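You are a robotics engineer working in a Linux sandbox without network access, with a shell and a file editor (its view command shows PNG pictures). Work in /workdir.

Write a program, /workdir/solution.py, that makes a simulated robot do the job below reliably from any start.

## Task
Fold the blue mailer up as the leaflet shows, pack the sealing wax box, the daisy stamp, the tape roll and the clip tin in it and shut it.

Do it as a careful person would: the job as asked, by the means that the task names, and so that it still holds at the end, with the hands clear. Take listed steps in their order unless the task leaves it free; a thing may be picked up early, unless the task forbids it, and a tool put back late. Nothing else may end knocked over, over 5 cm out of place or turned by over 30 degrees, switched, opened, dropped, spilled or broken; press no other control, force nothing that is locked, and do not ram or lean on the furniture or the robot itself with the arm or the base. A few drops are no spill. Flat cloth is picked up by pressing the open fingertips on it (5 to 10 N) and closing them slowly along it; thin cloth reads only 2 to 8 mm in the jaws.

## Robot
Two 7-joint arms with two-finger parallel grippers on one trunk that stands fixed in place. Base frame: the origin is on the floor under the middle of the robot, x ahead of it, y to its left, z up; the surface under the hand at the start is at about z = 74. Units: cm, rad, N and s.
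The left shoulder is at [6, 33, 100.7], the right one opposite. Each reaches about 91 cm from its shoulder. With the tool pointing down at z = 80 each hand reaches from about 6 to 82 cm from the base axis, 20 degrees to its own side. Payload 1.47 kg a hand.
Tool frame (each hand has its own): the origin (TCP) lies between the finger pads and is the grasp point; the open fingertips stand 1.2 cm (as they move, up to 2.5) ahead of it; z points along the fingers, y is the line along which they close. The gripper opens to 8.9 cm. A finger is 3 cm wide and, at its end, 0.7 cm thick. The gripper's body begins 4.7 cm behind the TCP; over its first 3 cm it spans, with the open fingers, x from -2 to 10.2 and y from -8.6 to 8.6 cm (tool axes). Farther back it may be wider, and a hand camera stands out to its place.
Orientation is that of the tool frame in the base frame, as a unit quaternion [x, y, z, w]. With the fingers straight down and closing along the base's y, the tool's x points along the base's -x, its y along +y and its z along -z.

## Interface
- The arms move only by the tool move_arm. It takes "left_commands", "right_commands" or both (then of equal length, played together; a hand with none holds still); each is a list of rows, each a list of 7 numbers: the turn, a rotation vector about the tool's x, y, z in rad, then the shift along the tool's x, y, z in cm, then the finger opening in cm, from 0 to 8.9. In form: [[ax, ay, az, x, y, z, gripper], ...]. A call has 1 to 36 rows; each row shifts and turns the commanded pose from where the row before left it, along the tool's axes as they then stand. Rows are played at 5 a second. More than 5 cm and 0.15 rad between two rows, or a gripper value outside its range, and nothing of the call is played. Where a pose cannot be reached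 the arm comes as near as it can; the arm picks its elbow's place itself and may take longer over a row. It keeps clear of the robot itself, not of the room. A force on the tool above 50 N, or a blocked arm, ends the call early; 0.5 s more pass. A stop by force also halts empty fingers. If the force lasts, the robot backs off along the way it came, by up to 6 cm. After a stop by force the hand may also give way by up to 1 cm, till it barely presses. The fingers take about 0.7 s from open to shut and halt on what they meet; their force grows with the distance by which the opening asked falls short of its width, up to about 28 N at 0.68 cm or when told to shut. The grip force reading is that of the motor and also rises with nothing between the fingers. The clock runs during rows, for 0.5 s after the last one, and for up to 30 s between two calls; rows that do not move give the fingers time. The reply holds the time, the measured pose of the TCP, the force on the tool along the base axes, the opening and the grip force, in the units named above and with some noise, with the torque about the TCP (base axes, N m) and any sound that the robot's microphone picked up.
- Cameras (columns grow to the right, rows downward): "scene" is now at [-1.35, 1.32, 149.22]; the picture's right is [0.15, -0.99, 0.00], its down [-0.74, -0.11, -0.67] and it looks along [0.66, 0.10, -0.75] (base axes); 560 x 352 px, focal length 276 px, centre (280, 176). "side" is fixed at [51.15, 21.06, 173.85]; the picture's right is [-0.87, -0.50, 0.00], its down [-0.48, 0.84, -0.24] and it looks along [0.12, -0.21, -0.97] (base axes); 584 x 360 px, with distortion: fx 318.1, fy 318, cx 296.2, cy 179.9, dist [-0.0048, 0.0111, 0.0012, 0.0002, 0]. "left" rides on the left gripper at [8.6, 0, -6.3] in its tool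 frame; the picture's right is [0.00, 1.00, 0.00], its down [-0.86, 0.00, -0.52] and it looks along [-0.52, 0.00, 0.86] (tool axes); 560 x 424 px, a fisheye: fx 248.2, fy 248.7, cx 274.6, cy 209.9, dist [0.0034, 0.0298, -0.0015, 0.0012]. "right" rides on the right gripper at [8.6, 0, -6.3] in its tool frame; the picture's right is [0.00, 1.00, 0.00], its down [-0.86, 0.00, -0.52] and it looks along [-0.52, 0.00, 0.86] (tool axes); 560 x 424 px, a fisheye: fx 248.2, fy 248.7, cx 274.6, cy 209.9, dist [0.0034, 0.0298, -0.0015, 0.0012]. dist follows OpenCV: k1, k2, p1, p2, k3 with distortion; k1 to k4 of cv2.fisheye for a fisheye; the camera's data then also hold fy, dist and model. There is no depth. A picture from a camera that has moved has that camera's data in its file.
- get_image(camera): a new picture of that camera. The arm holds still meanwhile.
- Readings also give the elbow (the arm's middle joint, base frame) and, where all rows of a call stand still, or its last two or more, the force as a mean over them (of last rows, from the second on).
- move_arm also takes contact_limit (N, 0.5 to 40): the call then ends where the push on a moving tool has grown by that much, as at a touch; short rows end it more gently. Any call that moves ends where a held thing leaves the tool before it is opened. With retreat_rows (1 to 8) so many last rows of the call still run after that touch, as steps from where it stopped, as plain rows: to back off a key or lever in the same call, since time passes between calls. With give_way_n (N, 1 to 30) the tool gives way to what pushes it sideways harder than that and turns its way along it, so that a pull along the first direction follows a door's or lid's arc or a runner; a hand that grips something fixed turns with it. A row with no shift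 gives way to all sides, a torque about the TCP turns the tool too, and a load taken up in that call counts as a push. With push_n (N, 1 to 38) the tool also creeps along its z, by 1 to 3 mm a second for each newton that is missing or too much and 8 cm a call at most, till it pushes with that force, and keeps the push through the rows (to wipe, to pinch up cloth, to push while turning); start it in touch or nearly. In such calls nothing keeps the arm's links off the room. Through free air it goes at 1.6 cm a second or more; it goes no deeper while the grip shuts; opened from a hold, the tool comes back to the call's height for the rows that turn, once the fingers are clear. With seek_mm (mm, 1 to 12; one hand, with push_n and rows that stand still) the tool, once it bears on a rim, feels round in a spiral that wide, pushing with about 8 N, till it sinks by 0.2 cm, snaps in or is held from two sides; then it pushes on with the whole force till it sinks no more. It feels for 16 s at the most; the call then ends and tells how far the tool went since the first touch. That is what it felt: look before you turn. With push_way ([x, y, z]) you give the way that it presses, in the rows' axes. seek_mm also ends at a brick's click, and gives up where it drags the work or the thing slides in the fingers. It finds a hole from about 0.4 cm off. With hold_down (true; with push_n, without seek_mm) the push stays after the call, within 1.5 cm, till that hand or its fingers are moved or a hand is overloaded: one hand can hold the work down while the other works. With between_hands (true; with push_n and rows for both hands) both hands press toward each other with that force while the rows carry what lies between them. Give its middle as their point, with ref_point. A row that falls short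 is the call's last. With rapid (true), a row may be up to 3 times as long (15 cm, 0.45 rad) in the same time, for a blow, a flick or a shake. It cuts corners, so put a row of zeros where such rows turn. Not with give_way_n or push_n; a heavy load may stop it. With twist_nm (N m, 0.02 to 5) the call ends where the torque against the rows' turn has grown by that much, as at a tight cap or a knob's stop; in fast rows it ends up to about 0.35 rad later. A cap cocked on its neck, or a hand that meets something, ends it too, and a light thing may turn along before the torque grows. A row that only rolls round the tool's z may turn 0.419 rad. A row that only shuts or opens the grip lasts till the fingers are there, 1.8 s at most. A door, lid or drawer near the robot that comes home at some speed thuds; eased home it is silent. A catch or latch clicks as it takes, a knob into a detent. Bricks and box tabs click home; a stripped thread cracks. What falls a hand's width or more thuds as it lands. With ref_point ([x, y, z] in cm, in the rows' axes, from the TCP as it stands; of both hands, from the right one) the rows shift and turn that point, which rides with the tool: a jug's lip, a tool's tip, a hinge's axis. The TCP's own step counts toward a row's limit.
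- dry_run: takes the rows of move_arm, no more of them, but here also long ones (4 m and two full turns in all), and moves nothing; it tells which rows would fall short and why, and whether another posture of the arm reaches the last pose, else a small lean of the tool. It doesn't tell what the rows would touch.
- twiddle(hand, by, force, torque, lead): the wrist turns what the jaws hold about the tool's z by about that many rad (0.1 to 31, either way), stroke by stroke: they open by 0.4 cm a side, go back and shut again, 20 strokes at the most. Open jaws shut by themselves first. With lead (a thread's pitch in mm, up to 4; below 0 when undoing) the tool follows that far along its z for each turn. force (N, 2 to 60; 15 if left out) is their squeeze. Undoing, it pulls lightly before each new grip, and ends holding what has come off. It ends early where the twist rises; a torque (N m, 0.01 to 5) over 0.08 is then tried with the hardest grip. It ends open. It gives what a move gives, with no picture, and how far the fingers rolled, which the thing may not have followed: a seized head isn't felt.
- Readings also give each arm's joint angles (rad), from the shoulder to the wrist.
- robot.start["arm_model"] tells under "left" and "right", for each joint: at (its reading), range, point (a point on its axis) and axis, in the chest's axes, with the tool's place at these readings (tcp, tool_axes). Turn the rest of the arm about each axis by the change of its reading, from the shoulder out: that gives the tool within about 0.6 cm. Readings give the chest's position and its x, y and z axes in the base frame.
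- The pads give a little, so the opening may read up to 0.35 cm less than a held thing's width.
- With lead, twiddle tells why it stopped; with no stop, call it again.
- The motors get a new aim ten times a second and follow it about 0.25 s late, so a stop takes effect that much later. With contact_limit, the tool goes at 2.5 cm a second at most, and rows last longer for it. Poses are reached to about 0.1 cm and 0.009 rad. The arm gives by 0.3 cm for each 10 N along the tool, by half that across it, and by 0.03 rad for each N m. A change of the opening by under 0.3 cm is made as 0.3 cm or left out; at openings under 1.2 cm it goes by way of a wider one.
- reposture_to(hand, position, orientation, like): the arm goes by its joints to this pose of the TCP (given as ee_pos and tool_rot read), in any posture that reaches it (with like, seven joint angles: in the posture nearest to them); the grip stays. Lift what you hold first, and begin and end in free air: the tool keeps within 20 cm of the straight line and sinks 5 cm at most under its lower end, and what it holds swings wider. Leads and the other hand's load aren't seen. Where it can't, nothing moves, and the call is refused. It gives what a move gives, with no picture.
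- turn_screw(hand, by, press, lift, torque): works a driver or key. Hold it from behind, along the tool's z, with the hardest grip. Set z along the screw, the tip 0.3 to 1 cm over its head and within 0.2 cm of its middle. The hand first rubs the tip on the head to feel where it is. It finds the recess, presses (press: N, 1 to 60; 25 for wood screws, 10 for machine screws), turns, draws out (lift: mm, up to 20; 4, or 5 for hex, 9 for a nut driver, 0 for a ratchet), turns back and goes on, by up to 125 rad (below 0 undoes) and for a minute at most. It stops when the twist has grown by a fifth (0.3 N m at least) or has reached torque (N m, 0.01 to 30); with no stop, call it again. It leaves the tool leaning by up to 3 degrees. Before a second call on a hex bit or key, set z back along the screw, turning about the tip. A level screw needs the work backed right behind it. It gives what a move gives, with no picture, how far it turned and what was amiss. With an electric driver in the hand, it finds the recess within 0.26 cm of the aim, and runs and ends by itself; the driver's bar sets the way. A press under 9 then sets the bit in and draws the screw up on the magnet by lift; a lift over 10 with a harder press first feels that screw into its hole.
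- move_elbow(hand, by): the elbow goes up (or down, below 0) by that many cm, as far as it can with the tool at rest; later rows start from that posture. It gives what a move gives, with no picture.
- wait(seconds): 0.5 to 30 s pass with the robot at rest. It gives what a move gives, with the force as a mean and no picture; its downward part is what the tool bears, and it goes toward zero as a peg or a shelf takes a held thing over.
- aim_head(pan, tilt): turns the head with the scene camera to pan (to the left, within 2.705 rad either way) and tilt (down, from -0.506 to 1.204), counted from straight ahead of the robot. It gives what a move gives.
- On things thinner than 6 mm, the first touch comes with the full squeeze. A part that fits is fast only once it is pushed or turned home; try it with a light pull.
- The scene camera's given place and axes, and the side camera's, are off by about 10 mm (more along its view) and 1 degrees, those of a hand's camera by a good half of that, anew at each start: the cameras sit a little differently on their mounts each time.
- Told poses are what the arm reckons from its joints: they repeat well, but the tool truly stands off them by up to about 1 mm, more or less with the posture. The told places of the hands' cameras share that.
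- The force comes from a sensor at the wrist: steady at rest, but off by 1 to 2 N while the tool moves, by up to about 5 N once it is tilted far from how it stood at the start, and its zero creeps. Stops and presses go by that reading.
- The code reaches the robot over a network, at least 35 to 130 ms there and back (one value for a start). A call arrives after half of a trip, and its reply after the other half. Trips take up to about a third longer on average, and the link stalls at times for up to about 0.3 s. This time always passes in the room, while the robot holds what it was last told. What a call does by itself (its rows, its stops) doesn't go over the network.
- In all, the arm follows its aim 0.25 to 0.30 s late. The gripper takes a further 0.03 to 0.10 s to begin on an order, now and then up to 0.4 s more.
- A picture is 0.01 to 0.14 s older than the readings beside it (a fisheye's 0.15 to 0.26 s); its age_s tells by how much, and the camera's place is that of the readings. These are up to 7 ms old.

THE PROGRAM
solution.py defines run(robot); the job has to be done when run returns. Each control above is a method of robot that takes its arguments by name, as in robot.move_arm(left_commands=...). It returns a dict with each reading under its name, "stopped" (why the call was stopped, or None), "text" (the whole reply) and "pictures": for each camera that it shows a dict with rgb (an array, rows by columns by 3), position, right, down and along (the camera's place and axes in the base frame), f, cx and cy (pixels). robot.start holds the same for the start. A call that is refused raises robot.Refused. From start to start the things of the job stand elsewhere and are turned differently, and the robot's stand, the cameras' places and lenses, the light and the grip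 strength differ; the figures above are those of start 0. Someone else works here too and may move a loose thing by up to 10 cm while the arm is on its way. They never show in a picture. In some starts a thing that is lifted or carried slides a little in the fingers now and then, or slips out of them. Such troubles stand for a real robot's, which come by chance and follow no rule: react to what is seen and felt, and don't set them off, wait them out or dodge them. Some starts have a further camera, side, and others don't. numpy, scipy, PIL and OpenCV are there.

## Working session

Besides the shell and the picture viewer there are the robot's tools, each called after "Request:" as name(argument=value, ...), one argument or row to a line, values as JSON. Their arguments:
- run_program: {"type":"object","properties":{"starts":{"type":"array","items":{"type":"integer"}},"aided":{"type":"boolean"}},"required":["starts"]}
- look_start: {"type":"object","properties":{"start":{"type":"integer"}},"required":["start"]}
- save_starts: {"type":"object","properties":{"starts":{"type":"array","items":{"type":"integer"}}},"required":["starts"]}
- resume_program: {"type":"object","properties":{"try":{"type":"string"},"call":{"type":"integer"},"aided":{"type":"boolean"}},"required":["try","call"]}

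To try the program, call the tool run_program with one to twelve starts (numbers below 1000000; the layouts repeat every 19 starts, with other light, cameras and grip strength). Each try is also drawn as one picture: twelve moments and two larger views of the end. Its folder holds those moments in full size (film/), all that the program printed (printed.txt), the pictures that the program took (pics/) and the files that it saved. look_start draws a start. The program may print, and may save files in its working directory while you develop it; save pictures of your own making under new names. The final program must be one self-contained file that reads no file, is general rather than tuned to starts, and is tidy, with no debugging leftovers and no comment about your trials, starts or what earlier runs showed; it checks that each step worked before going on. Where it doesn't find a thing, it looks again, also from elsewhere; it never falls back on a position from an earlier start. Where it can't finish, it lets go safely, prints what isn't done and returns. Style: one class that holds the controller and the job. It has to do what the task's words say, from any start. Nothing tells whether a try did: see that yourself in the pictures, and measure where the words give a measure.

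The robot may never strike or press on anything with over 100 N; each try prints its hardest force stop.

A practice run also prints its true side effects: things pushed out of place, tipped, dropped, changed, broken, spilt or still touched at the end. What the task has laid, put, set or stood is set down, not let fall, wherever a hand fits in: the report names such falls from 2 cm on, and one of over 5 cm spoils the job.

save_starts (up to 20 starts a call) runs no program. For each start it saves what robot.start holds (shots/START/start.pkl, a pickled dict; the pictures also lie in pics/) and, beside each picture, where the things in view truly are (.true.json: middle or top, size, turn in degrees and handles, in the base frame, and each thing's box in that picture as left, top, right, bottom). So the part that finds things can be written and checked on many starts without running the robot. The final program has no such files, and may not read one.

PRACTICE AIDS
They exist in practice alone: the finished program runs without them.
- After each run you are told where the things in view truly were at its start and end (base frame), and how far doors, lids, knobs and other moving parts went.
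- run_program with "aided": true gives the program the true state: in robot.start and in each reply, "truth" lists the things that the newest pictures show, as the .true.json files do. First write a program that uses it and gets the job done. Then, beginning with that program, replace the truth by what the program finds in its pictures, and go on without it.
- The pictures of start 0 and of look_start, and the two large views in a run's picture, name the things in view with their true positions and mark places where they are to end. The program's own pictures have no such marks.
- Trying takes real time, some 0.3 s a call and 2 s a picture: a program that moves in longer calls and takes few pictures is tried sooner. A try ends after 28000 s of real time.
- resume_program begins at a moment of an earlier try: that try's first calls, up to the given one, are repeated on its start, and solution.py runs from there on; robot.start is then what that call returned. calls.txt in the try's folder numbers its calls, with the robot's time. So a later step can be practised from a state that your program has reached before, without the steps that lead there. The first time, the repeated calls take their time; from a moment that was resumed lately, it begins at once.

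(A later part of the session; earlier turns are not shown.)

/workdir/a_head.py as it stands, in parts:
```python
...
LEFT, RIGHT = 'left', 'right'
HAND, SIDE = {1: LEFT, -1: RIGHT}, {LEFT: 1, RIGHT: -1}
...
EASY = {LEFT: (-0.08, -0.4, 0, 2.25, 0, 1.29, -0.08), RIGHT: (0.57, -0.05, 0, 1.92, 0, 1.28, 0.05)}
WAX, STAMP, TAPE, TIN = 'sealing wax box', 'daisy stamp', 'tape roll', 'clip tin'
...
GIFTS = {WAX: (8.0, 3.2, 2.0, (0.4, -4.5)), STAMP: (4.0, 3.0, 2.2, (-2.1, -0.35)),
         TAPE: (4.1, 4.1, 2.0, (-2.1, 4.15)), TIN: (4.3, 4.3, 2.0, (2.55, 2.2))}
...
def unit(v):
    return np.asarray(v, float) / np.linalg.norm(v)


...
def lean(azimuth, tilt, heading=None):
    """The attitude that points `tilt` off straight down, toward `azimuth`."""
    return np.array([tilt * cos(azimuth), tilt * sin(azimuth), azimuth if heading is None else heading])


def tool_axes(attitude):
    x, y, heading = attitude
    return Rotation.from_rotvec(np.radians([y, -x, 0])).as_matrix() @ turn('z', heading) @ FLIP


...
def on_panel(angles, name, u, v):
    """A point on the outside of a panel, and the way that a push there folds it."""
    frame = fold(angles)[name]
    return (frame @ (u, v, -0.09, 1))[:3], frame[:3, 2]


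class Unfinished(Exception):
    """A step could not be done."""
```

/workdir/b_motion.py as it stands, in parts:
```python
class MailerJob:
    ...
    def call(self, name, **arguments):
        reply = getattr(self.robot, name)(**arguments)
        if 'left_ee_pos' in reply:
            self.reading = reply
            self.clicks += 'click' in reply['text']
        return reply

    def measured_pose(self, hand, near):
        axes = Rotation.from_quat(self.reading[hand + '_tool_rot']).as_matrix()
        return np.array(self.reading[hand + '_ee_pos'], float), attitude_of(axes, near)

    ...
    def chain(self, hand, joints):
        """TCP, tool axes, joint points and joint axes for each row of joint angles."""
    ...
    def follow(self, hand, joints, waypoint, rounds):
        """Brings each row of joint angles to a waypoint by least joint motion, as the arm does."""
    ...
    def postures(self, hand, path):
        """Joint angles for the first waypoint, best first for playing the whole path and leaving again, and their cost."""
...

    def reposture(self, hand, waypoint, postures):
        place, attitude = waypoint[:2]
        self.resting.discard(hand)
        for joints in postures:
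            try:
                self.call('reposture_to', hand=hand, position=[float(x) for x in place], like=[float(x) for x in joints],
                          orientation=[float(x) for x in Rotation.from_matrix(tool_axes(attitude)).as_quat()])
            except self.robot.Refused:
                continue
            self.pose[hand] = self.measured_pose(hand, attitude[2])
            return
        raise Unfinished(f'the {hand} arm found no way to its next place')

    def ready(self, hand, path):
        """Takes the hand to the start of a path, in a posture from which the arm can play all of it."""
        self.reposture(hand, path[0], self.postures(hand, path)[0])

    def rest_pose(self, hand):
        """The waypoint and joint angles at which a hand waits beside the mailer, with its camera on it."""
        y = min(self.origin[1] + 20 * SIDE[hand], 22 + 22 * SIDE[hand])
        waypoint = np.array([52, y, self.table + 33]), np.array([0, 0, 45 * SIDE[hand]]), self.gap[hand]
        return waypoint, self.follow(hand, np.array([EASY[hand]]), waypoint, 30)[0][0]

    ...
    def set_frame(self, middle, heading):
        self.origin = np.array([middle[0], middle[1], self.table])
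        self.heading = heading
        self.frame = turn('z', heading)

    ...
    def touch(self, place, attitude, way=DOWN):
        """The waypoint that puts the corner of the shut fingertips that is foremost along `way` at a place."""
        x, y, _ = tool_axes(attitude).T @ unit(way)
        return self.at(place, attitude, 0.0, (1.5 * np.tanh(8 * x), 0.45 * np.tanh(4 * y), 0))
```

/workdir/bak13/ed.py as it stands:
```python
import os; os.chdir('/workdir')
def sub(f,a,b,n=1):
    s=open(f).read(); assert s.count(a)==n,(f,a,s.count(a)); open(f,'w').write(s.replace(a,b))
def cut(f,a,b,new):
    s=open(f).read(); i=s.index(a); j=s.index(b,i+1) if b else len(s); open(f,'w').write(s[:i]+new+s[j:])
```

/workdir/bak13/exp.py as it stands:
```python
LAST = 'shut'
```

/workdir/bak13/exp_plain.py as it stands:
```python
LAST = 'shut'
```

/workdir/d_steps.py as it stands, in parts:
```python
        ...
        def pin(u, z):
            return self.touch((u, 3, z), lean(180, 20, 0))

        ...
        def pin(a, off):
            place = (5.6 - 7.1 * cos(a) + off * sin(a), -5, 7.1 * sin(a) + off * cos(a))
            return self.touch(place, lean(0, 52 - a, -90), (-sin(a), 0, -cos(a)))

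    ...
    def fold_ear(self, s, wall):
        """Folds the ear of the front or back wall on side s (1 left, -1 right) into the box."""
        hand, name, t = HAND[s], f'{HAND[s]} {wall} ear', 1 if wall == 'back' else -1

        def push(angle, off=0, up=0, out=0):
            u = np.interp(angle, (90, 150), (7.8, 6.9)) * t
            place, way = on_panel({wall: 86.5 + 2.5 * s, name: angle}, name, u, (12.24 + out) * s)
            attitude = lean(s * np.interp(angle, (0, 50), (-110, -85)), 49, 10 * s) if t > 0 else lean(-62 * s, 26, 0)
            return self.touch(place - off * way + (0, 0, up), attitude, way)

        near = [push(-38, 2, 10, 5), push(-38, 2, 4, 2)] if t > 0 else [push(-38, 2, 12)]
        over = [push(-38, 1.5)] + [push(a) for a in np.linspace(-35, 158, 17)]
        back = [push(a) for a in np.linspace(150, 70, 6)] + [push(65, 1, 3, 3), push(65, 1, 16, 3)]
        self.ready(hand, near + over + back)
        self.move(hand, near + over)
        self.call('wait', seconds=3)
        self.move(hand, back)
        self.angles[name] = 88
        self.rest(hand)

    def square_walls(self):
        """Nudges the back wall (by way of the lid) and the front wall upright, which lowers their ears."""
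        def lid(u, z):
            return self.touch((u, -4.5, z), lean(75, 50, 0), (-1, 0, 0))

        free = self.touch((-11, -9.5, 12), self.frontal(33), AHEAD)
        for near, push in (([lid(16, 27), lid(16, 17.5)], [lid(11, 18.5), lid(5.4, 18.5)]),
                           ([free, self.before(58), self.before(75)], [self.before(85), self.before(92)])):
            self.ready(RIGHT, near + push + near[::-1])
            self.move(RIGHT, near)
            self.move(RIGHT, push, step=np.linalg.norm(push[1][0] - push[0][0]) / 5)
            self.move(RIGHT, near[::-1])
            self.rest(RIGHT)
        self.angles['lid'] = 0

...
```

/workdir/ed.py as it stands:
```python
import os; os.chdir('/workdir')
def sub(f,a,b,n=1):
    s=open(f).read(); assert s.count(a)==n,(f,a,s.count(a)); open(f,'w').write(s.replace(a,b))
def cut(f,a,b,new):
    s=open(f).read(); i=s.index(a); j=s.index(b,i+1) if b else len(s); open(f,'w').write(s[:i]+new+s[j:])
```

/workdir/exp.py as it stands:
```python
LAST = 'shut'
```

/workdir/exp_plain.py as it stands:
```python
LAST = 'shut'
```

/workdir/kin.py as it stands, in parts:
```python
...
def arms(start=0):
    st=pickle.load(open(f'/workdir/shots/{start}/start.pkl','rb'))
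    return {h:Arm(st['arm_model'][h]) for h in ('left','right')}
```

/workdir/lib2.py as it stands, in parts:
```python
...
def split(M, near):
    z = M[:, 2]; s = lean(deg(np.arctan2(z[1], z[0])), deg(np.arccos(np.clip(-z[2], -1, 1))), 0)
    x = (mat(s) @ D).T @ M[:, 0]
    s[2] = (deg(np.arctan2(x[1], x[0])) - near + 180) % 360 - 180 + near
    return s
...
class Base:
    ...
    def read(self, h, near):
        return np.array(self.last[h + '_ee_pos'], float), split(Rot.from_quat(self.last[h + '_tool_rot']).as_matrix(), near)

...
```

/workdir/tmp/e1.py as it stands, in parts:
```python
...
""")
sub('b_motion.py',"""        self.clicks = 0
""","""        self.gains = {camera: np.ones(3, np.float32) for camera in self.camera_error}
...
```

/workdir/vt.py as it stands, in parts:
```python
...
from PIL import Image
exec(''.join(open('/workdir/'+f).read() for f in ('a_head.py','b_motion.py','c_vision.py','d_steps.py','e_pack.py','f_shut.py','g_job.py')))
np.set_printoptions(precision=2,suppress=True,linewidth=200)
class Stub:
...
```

```bash
cd /workdir && for r in 054_start5 056_start34 056_start37 058_start34; do echo $r; grep -a -B2 -A1 "REFUSED" runs/$r/log.txt | grep -av REFUSED | cut -c1-200; done; grep -a "^table" runs/062*/log.txt; grep -ah "ready r" runs/062_start110/log.txt | cut -c1-150 | head -24; sed -n '/^== make_right_ears/,/^#107/p' runs/062_start110/log.txt | cut -c1-160;  grep -a "locate" runs/062_start110/log.txt | cut -c1-100 | head -12; cat dry.py | head -70
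```

```text
054_start5
#141 carry: R[-2.8 -8.9 2.6] F[0.0 1.3 2.7] g0.64 | [-0.1 -0.0 -0.1] y0 t0 
#144 locate [57.0 13.7 -0.1] err [0.1 0.1 -0.1] [0.93] Lback ear:4/-25 t=303
STOP  |     ~~~~^^^^^^^^^^^^ |   File "solution.py", line 795, in fold_ear |     self.ready(hand, near + over + back) |     ~~~~~~~~~~^^^^^^^^^^^^^^^^^^^^^^^^^^ |   File "solution.py", line 302, in re
056_start34
gifts [('seali', '[1.1 -4.1 1.2]', -7, 0), ('daisy', '[-2.2 -0.5 1.3]', 0, 0), ('tape ', '[-1.7 4.2 1.2]', -68, 0), ('clip ', '[2.3 2.2 1.2]', -95, 0)]
== fold_lid_wings after call 303
STOP hen, self.on_lid(s, lid, 0, 10)]) |     ~~~~~~~~~~^^^^^^^^^^^^^^^^^^^^^^^^^^^^^^^^^^^^^^^^^^^^^^^^^^^^^^^^^^^^^^^^^^^^^^^^^^^^^^^^^^^^^^^^^^^^^^^^^^ |   File "solution.py", line 316, in ready |  
056_start37
gifts [('seali', '[1.1 -4.2 1.2]', 173, 0), ('daisy', '[-1.7 -0.4 1.3]', 0, 0), ('tape ', '[-1.8 4.2 1.2]', 72, 0), ('clip ', '[2.5 2.3 1.2]', 92, 0)]
== fold_lid_wings after call 312
STOP hen, self.on_lid(s, lid, 0, 10)]) |     ~~~~~~~~~~^^^^^^^^^^^^^^^^^^^^^^^^^^^^^^^^^^^^^^^^^^^^^^^^^^^^^^^^^^^^^^^^^^^^^^^^^^^^^^^^^^^^^^^^^^^^^^^^^^ |   File "solution.py", line 316, in ready |  
058_start34
#107 locate [56.3 27.2 -2.0] err [-0.0 0.0 -0.0] [0.97]  t=217
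== make_right_ears after call 107
STOP     ~~~~^^^^^^^^^^^^ |   File "solution.py", line 813, in fold_ear |     self.ready(hand, near + over + back) |     ~~~~~~~~~~^^^^^^^^^^^^^^^^^^^^^^^^^^ |   File "solution.py", line 316, in ready
runs/062_start100/log.txt:table 74.02413601349977 edge 52.81 lane 24.644886212932754
runs/062_start101/log.txt:table 74.06413601349978 edge 47.76 lane 19.41309525310097
runs/062_start102/log.txt:table 73.99413601349977 edge 47.84 lane 12
runs/062_start103/log.txt:table 74.03413601349978 edge 52.71 lane 26.608108328187846
runs/062_start104/log.txt:table 74.01413601349978 edge 47.76 lane 20.873237552089293
runs/062_start105/log.txt:table 74.01413601349978 edge 47.800000000000004 lane 27.421768947904486
runs/062_start106/log.txt:table 74.04413601349978 edge 47.85 lane 19.476942520211058
runs/062_start107/log.txt:table 74.03413601349978 edge 47.78 lane 21.9203906206621
runs/062_start108/log.txt:table 74.04413601349978 edge 47.78 lane 14.99292258111818
runs/062_start109/log.txt:table 74.05413601349977 edge 47.79 lane 30.275435670179775
runs/062_start110/log.txt:table 74.01413601349978 edge 52.78 lane 26.952820233279063
runs/062_start111/log.txt:table 74.08413601349977 edge 47.78 lane 21.177641984099875
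#14 feel_table ready r [0.6 0.2 0.2 2.1 -0.0 0.9 -0.8] off 0.1 cost [0.0 0.0 0.0 0.0 0.0 0.0 0.0 0.3 0.3] 
#19 calibrate ready r [0.4 0.3 0.2 1.3 -0.1 1.5 -2.3] off 0.1 cost [0.0 0.0 0.0 0.0 0.0 0.0 0.0 0.2 0.4] 
#24 calibrate ready r [0.7 0.3 -0.0 1.3 0.0 1.5 2.5] off 0.0 cost [0.0 0.0 0.0 0.0 0.0 0.0 0.0 0.5 0.1] 
#34 seek_gifts ready r [-0.1 0.5 0.7 1.4 -0.3 1.4 -2.5] off 0.0 cost [0.0 0.0 0.0 0.0 0.0 0.0 0.0 0.4 0.4] 
#37 seek_gifts ready r [0.2 0.5 0.5 1.3 -0.3 1.4 -2.4] off 0.0 cost [0.0 0.0 0.0 0.0 0.0 0.0 0.0 0.0 0.4] 
#46 slide ready r [0.3 0.8 0.5 1.4 0.1 0.5 -1.1] off 0.0 cost [0.0 0.0 0.0 0.0 0.0 0.0 0.0 0.3 0.4] 
#57 slide ready r [0.2 0.5 0.5 1.8 0.2 0.3 -1.1] off 0.0 cost [0.0 0.0 0.0 0.0 0.0 0.0 0.0 0.4 0.4] 
#68 crease_back ready r [0.8 0.6 0.4 1.9 -1.3 0.6 1.7] off 0.0 cost [0.0 0.0 0.0 0.0 0.0 0.0 0.0 0.4 0.3] 
#77 fold_back ready r [-0.0 0.5 0.3 1.8 1.3 1.0 -0.5] off 0.0 cost [0.0 0.0 0.0 0.0 0.0 0.0 0.7 0.4 0.4] 
#95 fold_front ready r [0.8 0.5 0.3 1.9 -1.3 0.5 1.7] off 0.0 cost [0.0 0.0 0.0 0.0 0.0 0.0 0.0 0.4 0.4] 
#107 fold_ear ready r [0.5 1.3 -0.7 0.5 1.6 1.5 0.4] off 0.1 cost [0.0 0.0 1.2 0.0 0.5 0.0 0.0 0.3 0.4] 
#115 fold_ear ready r [0.9 0.4 0.0 2.0 0.0 0.4 1.0] off 0.0 cost [0.0 0.0 0.0 0.0 0.0 0.0 0.0 0.2 0.2] 
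#123 square_walls ready r [0.5 1.1 0.2 0.6 0.5 0.8 0.4] off 0.0 cost [0.0 0.0 1.0 0.0 0.0 0.0 0.0 0.3 0.3] 
#128 square_walls ready r [0.9 0.4 0.1 2.0 -1.1 0.4 1.5] off 0.0 cost [0.0 0.0 0.0 0.0 0.0 0.0 0.0 0.3 0.3] 
#136 ready_for_side ready r [-0.0 0.9 1.3 1.9 -1.6 1.3 2.0] off 0.1 cost [0.0 0.3 0.0 0.0 0.0 0.0 0.0 0.5 0.3] 
#201 seek_gifts ready r [-0.2 0.5 0.8 1.4 -0.4 1.4 -2.5] off 0.0 cost [0.0 0.0 0.0 0.0 0.0 0.0 0.0 0.4 0.4] 
#204 take ready r [0.3 0.9 0.3 1.1 -0.6 1.0 -2.1] off 0.0 cost [37.8 1.5 1.7 0.0 1.1 0.0 0.0 0.4 12.0] 
#223 seek_gifts ready r [-0.2 0.5 0.8 1.4 -0.3 1.4 -2.5] off 0.0 cost [0.0 0.0 0.0 0.0 0.0 0.0 0.0 0.1 0.4] 
#226 take ready r [0.3 0.8 0.1 1.1 -0.2 1.4 -0.6] off 0.0 cost [19.3 1.5 0.0 0.0 0.0 0.0 0.0 0.4 3.3] 
#245 seek_gifts ready r [-0.1 0.5 0.7 1.4 -0.3 1.3 -2.6] off 0.0 cost [0.0 0.0 0.0 0.0 0.0 0.0 0.0 0.1 0.4] 
#248 take ready r [0.0 0.7 0.6 1.4 -0.6 1.0 -2.4] off 0.0 cost [0.0 1.4 0.0 0.0 0.0 0.0 0.0 0.2 0.6] 
#262 seek_gifts ready r [-0.2 0.5 0.8 1.4 -0.4 1.4 -2.5] off 0.0 cost [0.0 0.0 0.0 0.0 0.0 0.0 0.0 0.1 0.4] 
#265 take ready r [-0.1 0.6 0.6 1.6 -0.5 0.9 -2.5] off 0.0 cost [0.0 1.5 0.0 0.0 0.0 0.0 0.0 0.2 0.5] 
#283 seek_gifts ready r [-0.2 0.5 0.7 1.4 -0.3 1.4 -2.6] off 0.0 cost [0.0 0.0 0.0 0.0 0.0 0.0 0.0 0.1 0.4] 
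== make_right_ears after call 106
#107 fold_ear ready r [0.5 1.3 -0.7 0.5 1.6 1.5 0.4] off 0.1 cost [0.0 0.0 1.2 0.0 0.5 0.0 0.0 0.3 0.4] 
#44 locate [62.1 28.7 10.5] [0.99] {} t=79
#55 locate [56.7 26.7 -4.8] [0.99] {} t=102
#66 locate [56.3 26.9 -7.2] [0.99] {} t=126
#90 locate [56.5 26.7 -6.4] [0.97] {'back': 82} t=189
#102 locate [56.9 26.6 -7.1] [0.94] {'front': 94} t=221
#106 locate [56.9 26.6 -7.0] [0.97] {} t=225
#114 locate [56.9 26.6 -6.9] [0.97] {'right back ear': 89} t=243
#122 locate [56.9 26.7 -6.4] [0.98] {'right front ear': 87} t=260
#135 locate [56.9 26.6 -6.2] [0.97] {} t=286
#154 locate [58.1 26.6 -5.2] [0.91] {'lid': -8} t=324
#158 locate [53.5 16.1 -0.0] [0.9] {} t=328
#166 locate [53.5 16.0 -0.2] [0.95] {'left back ear': 103} t=346
"""kinematic dry run: python3 dry.py edge Y [grep]"""
import sys,os,pickle,numpy as np,runpy,inspect,time
os.environ['OMP_NUM_THREADS']='1'
from scipy.spatial.transform import Rotation as Rot
from kin import *
A=arms(0)
class Dry:
    class Refused(Exception): pass
    def __init__(s,edge,Y):
        st=pickle.load(open('/workdir/shots/0/start.pkl','rb')); s.fake=1; s.pics=st['pictures']; s.lid=0; s.edge=edge; s.Y=Y; s.box=[edge+12,Y+1,12]
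        s.q={h:np.array(st[h+'_joint angles']) for h in A}
        s.g={h:8.9 for h in A}; s.cmd={h:A[h].fk(s.q[h])[:2] for h in A}; s.start={**st,**s.reply()}
    def reply(s):
        r={'stopped':None,'text':'clock click','clock':0,'pictures':{},'truth':[{'name':'blue mailer','centre':[s.box[0],s.box[1],74.1],'yaw':s.box[2]-90,'tilt':0},{'name':'blue mailer lid','now':s.lid}]+[{'name':n,'centre':[62+4*(i%2*2-1),s.Y-37.5+5*(i//2*2-1),75.4],'foot_top_z':[74.4,76.4],'yaw':20,'tilt':0} for i,n in enumerate(('sealing wax box','daisy stamp','tape roll','clip tin'))]}
        for h in A:
            p,M=s.cmd[h]; r.update({h+'_ee_pos':list(p),h+'_tool_rot':list(Rot.from_matrix(M).as_quat()),h+'_wrist_force':[0,0,0],h+'_finger_gap':s.g[h],h+'_gripper_force':0,h+'_joint angles':list(s.q[h])})
        return r
    def move_arm(s,left_commands=None,right_commands=None,**kw):
        st=inspect.stack(0); names=[f.function for f in st]
        for h,rows in (('left',left_commands),('right',right_commands)):
            p,M=s.cmd[h]
            for r in rows or []:
                assert np.linalg.norm(r[:3])<=.15 and np.linalg.norm(r[3:6])<=5
                p=p+M@np.array(r[3:6]); M=M@Rot.from_rotvec(r[:3]).as_matrix(); s.g[h]=r[6]
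                s.q[h],e,_=A[h].ik(s.q[h],p,M)
                if e>.3: print('   short',names[3:6],h,round(e,1))
                if 'feel_table' in names and 'contact_limit' in kw and (p[0]>s.edge-1.1 if h=='right' else p[2]<76.7):
                    s.cmd[h]=(p,M); return dict(s.reply(),stopped='force')
            s.cmd[h]=(p,M)
        fr=[f.frame.f_locals for f in st if f.function in('slide','carry') and 'x' in f.frame.f_locals]
        if 'lower_lid' in names: s.lid=41
        if 'bend_tuck' in names: s.lid=56
        if fr: s.box=[fr[0]['x'],fr[0]['y'],fr[0]['heading']]
        return s.reply()
    def reposture_to(s,hand,position,orientation,like):
        s.cmd[hand]=(np.array(position,float),Rot.from_quat(orientation).as_matrix()); s.q[hand]=A[hand].ik(like,*s.cmd[hand])[0]
        return s.reply()
    def get_image(s,camera): return {'truth':s.reply()['truth'],'pictures':s.pics}
    def aim_head(s,**k): return s.reply()
    def wait(s,seconds): return s.reply()
def go(a):
    d=f'/workdir/tmp/dry{a[0]}_{a[1]}'; os.makedirs(d,exist_ok=True); os.chdir(d); runpy.run_path('/workdir/solution.py')['run'](Dry(*a))
    out=[]
    for l in open('log.txt'):
        if ' ready ' in l:
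            c=np.array(l.split('cost [')[1].split(']')[0].split(),float)
            if (c[:7].sum()>1.0 or c[7:].max()>1.2) if len(sys.argv)<2 else any(k in l for k in sys.argv[1:]): out.append(f'{a} {l.strip()}')
    return '\n'.join(out)
if __name__=='__main__':
    from multiprocessing import Pool
    print('cost: miss room ease wall inner low other | in out')
    with Pool(2) as P: print('\n'.join(P.map(go,eval(os.environ.get('S','[(47.8,12),(47.8,31),(47.8,18),(47.8,25),(52.8,25),(52.8,29)]')),1)))
```

```bash
cd /workdir && cat > tmp/r1.py <<'E'
exec(open('/workdir/vt.py').read())
b=MailerJob(Stub(15)); print(np.array(b.arms['right']['range']).T)
def path(az0,up=10,out=5,s=-1,wall='back',t=1):
    name='right back ear'
    def push(angle, off=0, up=0, out=0):
        u = np.interp(angle, (90, 150), (7.8, 6.9)) * t
        place, way = on_panel({wall: 86.5 + 2.5 * s, name: angle}, name, u, (12.24 + out) * s)
        attitude = lean(s * np.interp(angle, (0, 50), (-az0, -85)), 49, 10 * s)
        return b.touch(place - off * way + (0, 0, up), attitude, way)
    near = [push(-38, 2, up, out), push(-38, 2, 4, 2)]
    over = [push(-38, 1.5)] + [push(a) for a in np.linspace(-35, 158, 17)]
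    back = [push(a) for a in np.linspace(150, 70, 6)] + [push(65, 1, 3, 3), push(65, 1, 16, 3)]
    return near+over+back
for o in ((56.9,26.6,-7),(56.3,27.1,-4),(56.3,27.2,-2),(57,28,-3.5),(51.5,31,-4),(51.5,25,-7)):
    b.set_frame(o,o[2]); b.angles={'back':85,'lid':-15,'front':90}
    b.reading=dict(b.reading); b.reading['right_joint angles']=b.rest_pose(RIGHT)[1]; b.reading['left_joint angles']=b.follow(LEFT,np.array([EASY[LEFT]]),b.pin(0,0),40)[0][0]
    for az in (110,100,92):
        p=path(az); q,c=b.postures(RIGHT,p); j=q[:1]; el=[]
        for w in p[:8]:
            j,miss,room,ease,pts=b.follow(RIGHT,j,w,10); el.append(j[0,3])
        pts=b.chain(RIGHT,q[:1])[2][0]
        print(o,az,q[0],round(c,1),b.plan_note,'elbow',np.array(el),'wrist dist',np.linalg.norm(pts[5]-pts[1]).round(1))
E
python3 tmp/r1.py
```

```text
[[-3.05 -2.02 -3.05 -0.05 -3.05 -1.66 -3.05]
 [ 3.05  2.06  3.05  3.16  3.05  3.11  3.05]]
(56.9, 26.6, -7) 110 [ 0.48  1.3  -0.47  0.54  1.33  1.42  0.38] 2.1 [0.   0.   1.28 0.   0.19 0.   0.   0.26 0.37] elbow [0.54 0.64 0.71 0.92 0.99 1.05 1.12 1.3 ] wrist dist 64.7
(56.9, 26.6, -7) 100 [ 0.83  1.22 -1.01  1.01  1.82  1.45  0.13] 1.5 [0.   0.   0.   0.   0.73 0.   0.   0.33 0.49] elbow [1.01 1.03 1.06 1.19 1.24 1.28 1.33 1.43] wrist dist 61.9
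(56.9, 26.6, -7) 92 [ 0.89  1.08 -0.87  1.19  1.71  1.25  0.  ] 2.3 [0.   0.   0.   0.   0.56 0.   0.   1.35 0.43] elbow [1.19 1.2  1.22 1.32 1.37 1.41 1.45 1.5 ] wrist dist 59.9
(56.3, 27.1, -4) 110 [ 0.39  1.43 -0.26  0.26  1.12  1.45  0.47] 6.8 [3.47 0.61 2.01 0.   0.   0.07 0.   0.34 0.34] elbow [0.26 0.28 0.38 0.77 0.87 0.95 1.03 1.23] wrist dist 64.7
(56.3, 27.1, -4) 100 [ 0.71  1.22 -0.83  0.84  1.67  1.41  0.16] 1.3 [0.   0.   0.   0.   0.55 0.   0.   0.28 0.42] elbow [0.84 0.89 0.93 1.08 1.14 1.19 1.25 1.35] wrist dist 63.3
(56.3, 27.1, -4) 92 [ 0.85  1.13 -0.86  1.08  1.71  1.29  0.02] 2.0 [0.   0.   0.   0.   0.56 0.   0.   1.01 0.42] elbow [1.08 1.11 1.13 1.25 1.29 1.34 1.38 1.44] wrist dist 61.2
(56.3, 27.2, -2) 110 [ 0.43  1.3  -0.23  0.49  1.1   1.41  0.36] 10.9 [7.15 0.76 1.51 0.   0.   0.36 0.   0.84 0.32] elbow [0.49 0.49 0.49 0.54 0.71 0.83 0.94 1.17] wrist dist 64.8
(56.3, 27.2, -2) 100 [ 0.57  1.26 -0.59  0.64  1.45  1.36  0.23] 1.7 [0.   0.   0.81 0.   0.3  0.   0.   0.26 0.36] elbow [0.64 0.73 0.8  0.98 1.04 1.1  1.17 1.28] wrist dist 64.4
(56.3, 27.2, -2) 92 [ 0.85  1.25 -1.04  0.98  1.87  1.41  0.06] 1.5 [0.   0.   0.   0.   0.72 0.   0.   0.34 0.48] elbow [0.98 1.02 1.05 1.18 1.23 1.28 1.33 1.4 ] wrist dist 62.2
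(57, 28, -3.5) 110 [ 0.47  1.33 -0.38  0.47  1.25  1.43  0.38] 10.6 [6.91 0.84 1.65 0.   0.   0.4  0.   0.5  0.33] elbow [0.47 0.47 0.47 0.47 0.68 0.8  0.91 1.14] wrist dist 64.8
(57, 28, -3.5) 100 [ 0.57  1.26 -0.56  0.65  1.43  1.32  0.24] 1.7 [0.   0.   0.78 0.   0.29 0.   0.   0.3  0.36] elbow [0.65 0.72 0.78 0.97 1.03 1.09 1.15 1.27] wrist dist 64.4
(57, 28, -3.5) 92 [ 0.79  1.17 -0.83  0.97  1.68  1.28  0.07] 1.6 [0.   0.   0.   0.   0.53 0.   0.   0.71 0.41] elbow [0.97 1.   1.02 1.16 1.21 1.26 1.3  1.37] wrist dist 62.3
(51.5, 31, -4) 110 [ 0.61  1.16 -0.4   0.79  1.27  1.34  0.31] 1.1 [0.   0.   0.23 0.   0.26 0.   0.   0.23 0.37] elbow [0.79 0.82 0.86 1.02 1.08 1.14 1.2  1.36] wrist dist 63.7
(51.5, 31, -4) 100 [ 0.92  1.12 -0.87  1.11  1.7   1.35  0.11] 1.5 [0.   0.   0.   0.   0.7  0.   0.   0.32 0.44] elbow [1.11 1.12 1.13 1.25 1.29 1.34 1.38 1.47] wrist dist 60.9
(51.5, 31, -4) 92 [-0.05  1.08  0.91  1.36  0.01  0.53  0.57] 1.2 [0.   0.   0.   0.   0.   0.   0.   0.87 0.37] elbow [1.36 1.36 1.37 1.48 1.52 1.56 1.6  1.66] wrist dist 57.5
(51.5, 25, -7) 110 [-0.12  1.07  0.87  1.27  0.15  0.88  0.55] 1.9 [0.   0.   0.   0.   0.   0.   0.   1.48 0.41] elbow [1.27 1.3  1.32 1.43 1.48 1.52 1.57 1.7 ] wrist dist 58.9
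(51.5, 25, -7) 100 [-0.26  1.07  1.02  1.49 -0.03  0.62  0.6 ] 1.7 [0.   0.   0.   0.   0.   0.   0.   1.29 0.44] elbow [1.49 1.51 1.52 1.61 1.65 1.69 1.73 1.81] wrist dist 55.5
(51.5, 25, -7) 92 [-0.27  0.98  0.98  1.63  0.05  0.44  0.52] 1.3 [0.   0.   0.   0.   0.   0.   0.   0.91 0.42] elbow [1.63 1.63 1.64 1.73 1.76 1.8  1.83 1.88] wrist dist 53.1
```

```bash
cd /workdir && cat > tmp/e4.py <<'E'
from ed import *
sub('d_steps.py','''        """Folds the ear of the front or back wall on side s (1 left, -1 right) into the box."""
        hand, name, t = HAND[s], f'{HAND[s]} {wall} ear', 1 if wall == 'back' else -1
''','''        """Folds the ear of the front or back wall on side s (1 left, -1 right) into the box.

        The finger comes at a back ear from behind, less so where the arm would have to stretch for it."""
        hand, name, t = HAND[s], f'{HAND[s]} {wall} ear', 1 if wall == 'back' else -1
        shoulder = self.chest + self.arms[hand]['point'][1]
        slant = np.interp(np.linalg.norm((self.origin - shoulder)[:2]), (74, 78), (110, 100))
''')
sub('d_steps.py',"(0, 50), (-110, -85))","(0, 50), (-slant, -85))")
sub('dry.py',"s.box=[fr[0]['x'],fr[0]['y'],fr[0]['heading']]","s.box=list(np.array([fr[0]['x'],fr[0]['y'],fr[0]['heading']])+(eval(os.environ.get('P','0')) if 'slide' in names else 0))\n        if 'fold_front' in names and 'Q' in os.environ: s.box=[s.edge+3.3,s.Y,-7]+np.array(eval(os.environ['Q']))")
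E
PYTHONPATH=. python3 tmp/e4.py; python3 -c "
exec(open('/workdir/vt.py').read())
b=MailerJob(Stub(15)); print(b.chest+b.arms['right']['point'][1], b.chest+b.arms['left']['point'][1])"; ./mk; P='np.array((0.45,0.9,3.5))' Q='(0.7,0.9,3.4)' S='[(52.8,27.2),(47.8,30.5)]' timeout 550 python3 dry.py 2>&1 | cut -c1-170 | grep -v "take ready"; grep -a "ready" runs/06[29]*/log.txt | grep -av " take \|slide ready" | python3 -c "
import sys,numpy as np
for l in sys.stdin:
    c=np.array(l.split('cost [')[1].split(']')[0].split(),float)
    if c[0]>0.3 or c[2]>1.2 or c[:7].sum()>2: print(l.strip()[:170])"
```

```text
[  5.99 -33.   100.71] [  5.99  33.   100.71]
cost: miss room ease wall inner low other | in out
The mailer is folded, packed and shut.
(52.8, 27.2) #63 fold_back ready r [-0.1 0.6 0.4 1.7 1.2 0.9 -0.5] off 0.0 cost [0.0 0.0 0.8 0.0 0.0 0.0 0.7 0.4 0.4]
(52.8, 27.2) #109 square_walls ready r [0.5 1.2 0.1 0.5 0.5 0.9 0.4] off 0.4 cost [3.7 0.3 2.0 0.0 0.0 0.0 0.0 0.3 0.3]
(47.8, 30.5) #62 fold_back ready l [0.4 0.1 -0.2 2.2 0.0 0.6 -1.5] off 0.0 cost [0.0 0.9 1.2 0.0 0.0 0.0 0.0 0.3 0.5]
(47.8, 30.5) #163 ready_for_side ready l [-0.8 0.3 0.3 2.1 0.9 1.0 -1.3] off 0.0 cost [0.0 0.0 0.9 0.0 0.0 0.0 0.3 0.3 0.3]
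runs/062_start105/log.txt:#73 fold_back ready l [0.6 0.1 -0.4 2.2 0.0 0.6 -1.5] off 0.1 cost [0.0 0.9 1.2 0.0 0.0 0.0 0.0 0.3 0.6]
runs/062_start109/log.txt:#73 fold_back ready l [0.2 0.1 -0.1 2.2 0.0 0.6 -1.5] off 0.1 cost [0.0 1.0 1.3 0.0 0.0 0.0 0.0 0.3 0.5]
runs/062_start111/log.txt:#122 ready_for_side ready r [-0.1 0.5 1.2 2.2 -1.4 1.0 2.1] off 0.0 cost [1.5 1.1 1.5 0.0 0.0 0.0 0.0 0.4 0.2]
```

```bash
cd /workdir && cat > tmp/e5.py <<'E'
from ed import *
sub('d_steps.py',"""        shoulder = self.chest + self.arms[hand]['point'][1]
        slant = np.interp(np.linalg.norm((self.origin - shoulder)[:2]), (74, 78), (110, 100))
""","""        slant = 110 - 10 * self.stretch(hand)
""")
sub('d_steps.py',"""        def lid(u, z):
            return self.touch((u, -4.5, z), lean(75, 50, 0), (-1, 0, 0))
""","""        def lid(u, z, v=-4.5):
            return self.touch((u, v, z), lean(75 - 7 * self.stretch(RIGHT), 50, 0), (-1, 0, 0))
""")
sub('d_steps.py',"[lid(16, 27), lid(16, 17.5)]","[lid(16, 27, -6), lid(16, 17.5)]")
cut('b_motion.py',"    def reposture(self","    def ready(self",'''    def shoulder(self, hand):
        return self.chest + self.arms[hand]['point'][1]

    def stretch(self, hand):
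        """How near the mailer lies to the end of an arm's reach, from 0 to 1."""
        return np.interp(np.linalg.norm((self.origin - self.shoulder(hand))[:2]), (74, 78), (0, 1))

    def reposture(self, hand, waypoint, postures):
        """Takes the arm to a waypoint in the first of these postures that it can reach, or else to a place a little nearer."""
        place, attitude = waypoint[:2]
        orientation = [float(x) for x in Rotation.from_matrix(tool_axes(attitude)).as_quat()]
        self.resting.discard(hand)
        for position in (place, place + 2.5 * unit(self.shoulder(hand) - place)):
            for joints in postures:
                with suppress(self.robot.Refused):
                    self.call('reposture_to', hand=hand, position=[float(x) for x in position], orientation=orientation,
                              like=[float(x) for x in joints])
                    self.pose[hand] = self.measured_pose(hand, attitude[2])
                    return
        raise Unfinished(f'the {hand} arm found no way to its next place')

''')
sub('tmp/r2.py',"tray=T.get('gift tray');","tray=T.get('gift tray') or dict(yaw=T[TAPE]['yaw'],centre=np.mean([T[n]['centre'] for n in GIFTS],0));")
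E
PYTHONPATH=. python3 tmp/e5.py; time timeout 575 python3 tmp/r2.py
```

```text
0 sealing wax box 1 [77.33 -8.16] [-88.   24.    5.2] 7.1 [3.57 0.54 2.01 0.   0.   0.   0.   0.53 0.48]
0 sealing wax box 2 [77.33 -8.16] [-88.   24.    5.2] 7.1 [3.55 0.52 2.01 0.   0.   0.   0.   0.53 0.49]
real	3m16.931s
user	6m23.010s
sys	0m1.015s
```

```bash
cd /workdir && ./mk && P='np.array((0.45,0.9,3.5))' Q='(0.7,0.9,3.4)' S='[(52.8,27.2),(47.8,30.5)]' timeout 550 python3 dry.py fold_ear square_walls 2>&1 | cut -c1-170 | grep " r \|short"; echo "LAST = 'make_right_side'" > exp.py; ./mk; cp exp_plain.py exp.py
```

```text
(52.8, 27.2) #93 fold_ear ready r [0.5 1.2 -0.3 0.7 1.2 1.2 0.2] off 0.0 cost [0.0 0.0 0.6 0.0 0.1 0.0 0.0 0.2 0.3]
(52.8, 27.2) #101 fold_ear ready r [0.9 0.4 0.1 1.9 0.1 0.4 0.9] off 0.0 cost [0.0 0.0 0.0 0.0 0.0 0.0 0.0 0.2 0.2]
(52.8, 27.2) #109 square_walls ready r [0.5 1.0 0.2 0.7 0.4 0.7 0.4] off 0.0 cost [0.0 0.0 0.7 0.0 0.0 0.0 0.0 0.3 0.3]
(52.8, 27.2) #114 square_walls ready r [0.9 0.4 0.1 2.0 -1.2 0.3 1.5] off 0.0 cost [0.0 0.0 0.0 0.0 0.0 0.0 0.0 0.4 0.4]
(47.8, 30.5) #93 fold_ear ready r [0.6 1.0 -0.1 1.1 1.1 1.0 0.2] off 0.0 cost [0.0 0.0 0.0 0.0 0.0 0.0 0.0 0.4 0.4]
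(47.8, 30.5) #101 fold_ear ready r [0.9 0.4 0.1 1.9 -0.1 0.4 1.1] off 0.0 cost [0.0 0.0 0.0 0.0 0.0 0.0 0.0 0.2 0.2]
(47.8, 30.5) #109 square_walls ready r [0.5 0.9 0.3 1.0 0.3 0.5 0.5] off 0.0 cost [0.0 0.0 0.0 0.0 0.0 0.0 0.0 0.2 0.2]
(47.8, 30.5) #114 square_walls ready r [0.8 0.4 0.3 2.0 -1.3 0.4 1.6] off 0.0 cost [0.0 0.0 0.0 0.0 0.0 0.0 0.0 0.4 0.4]
```

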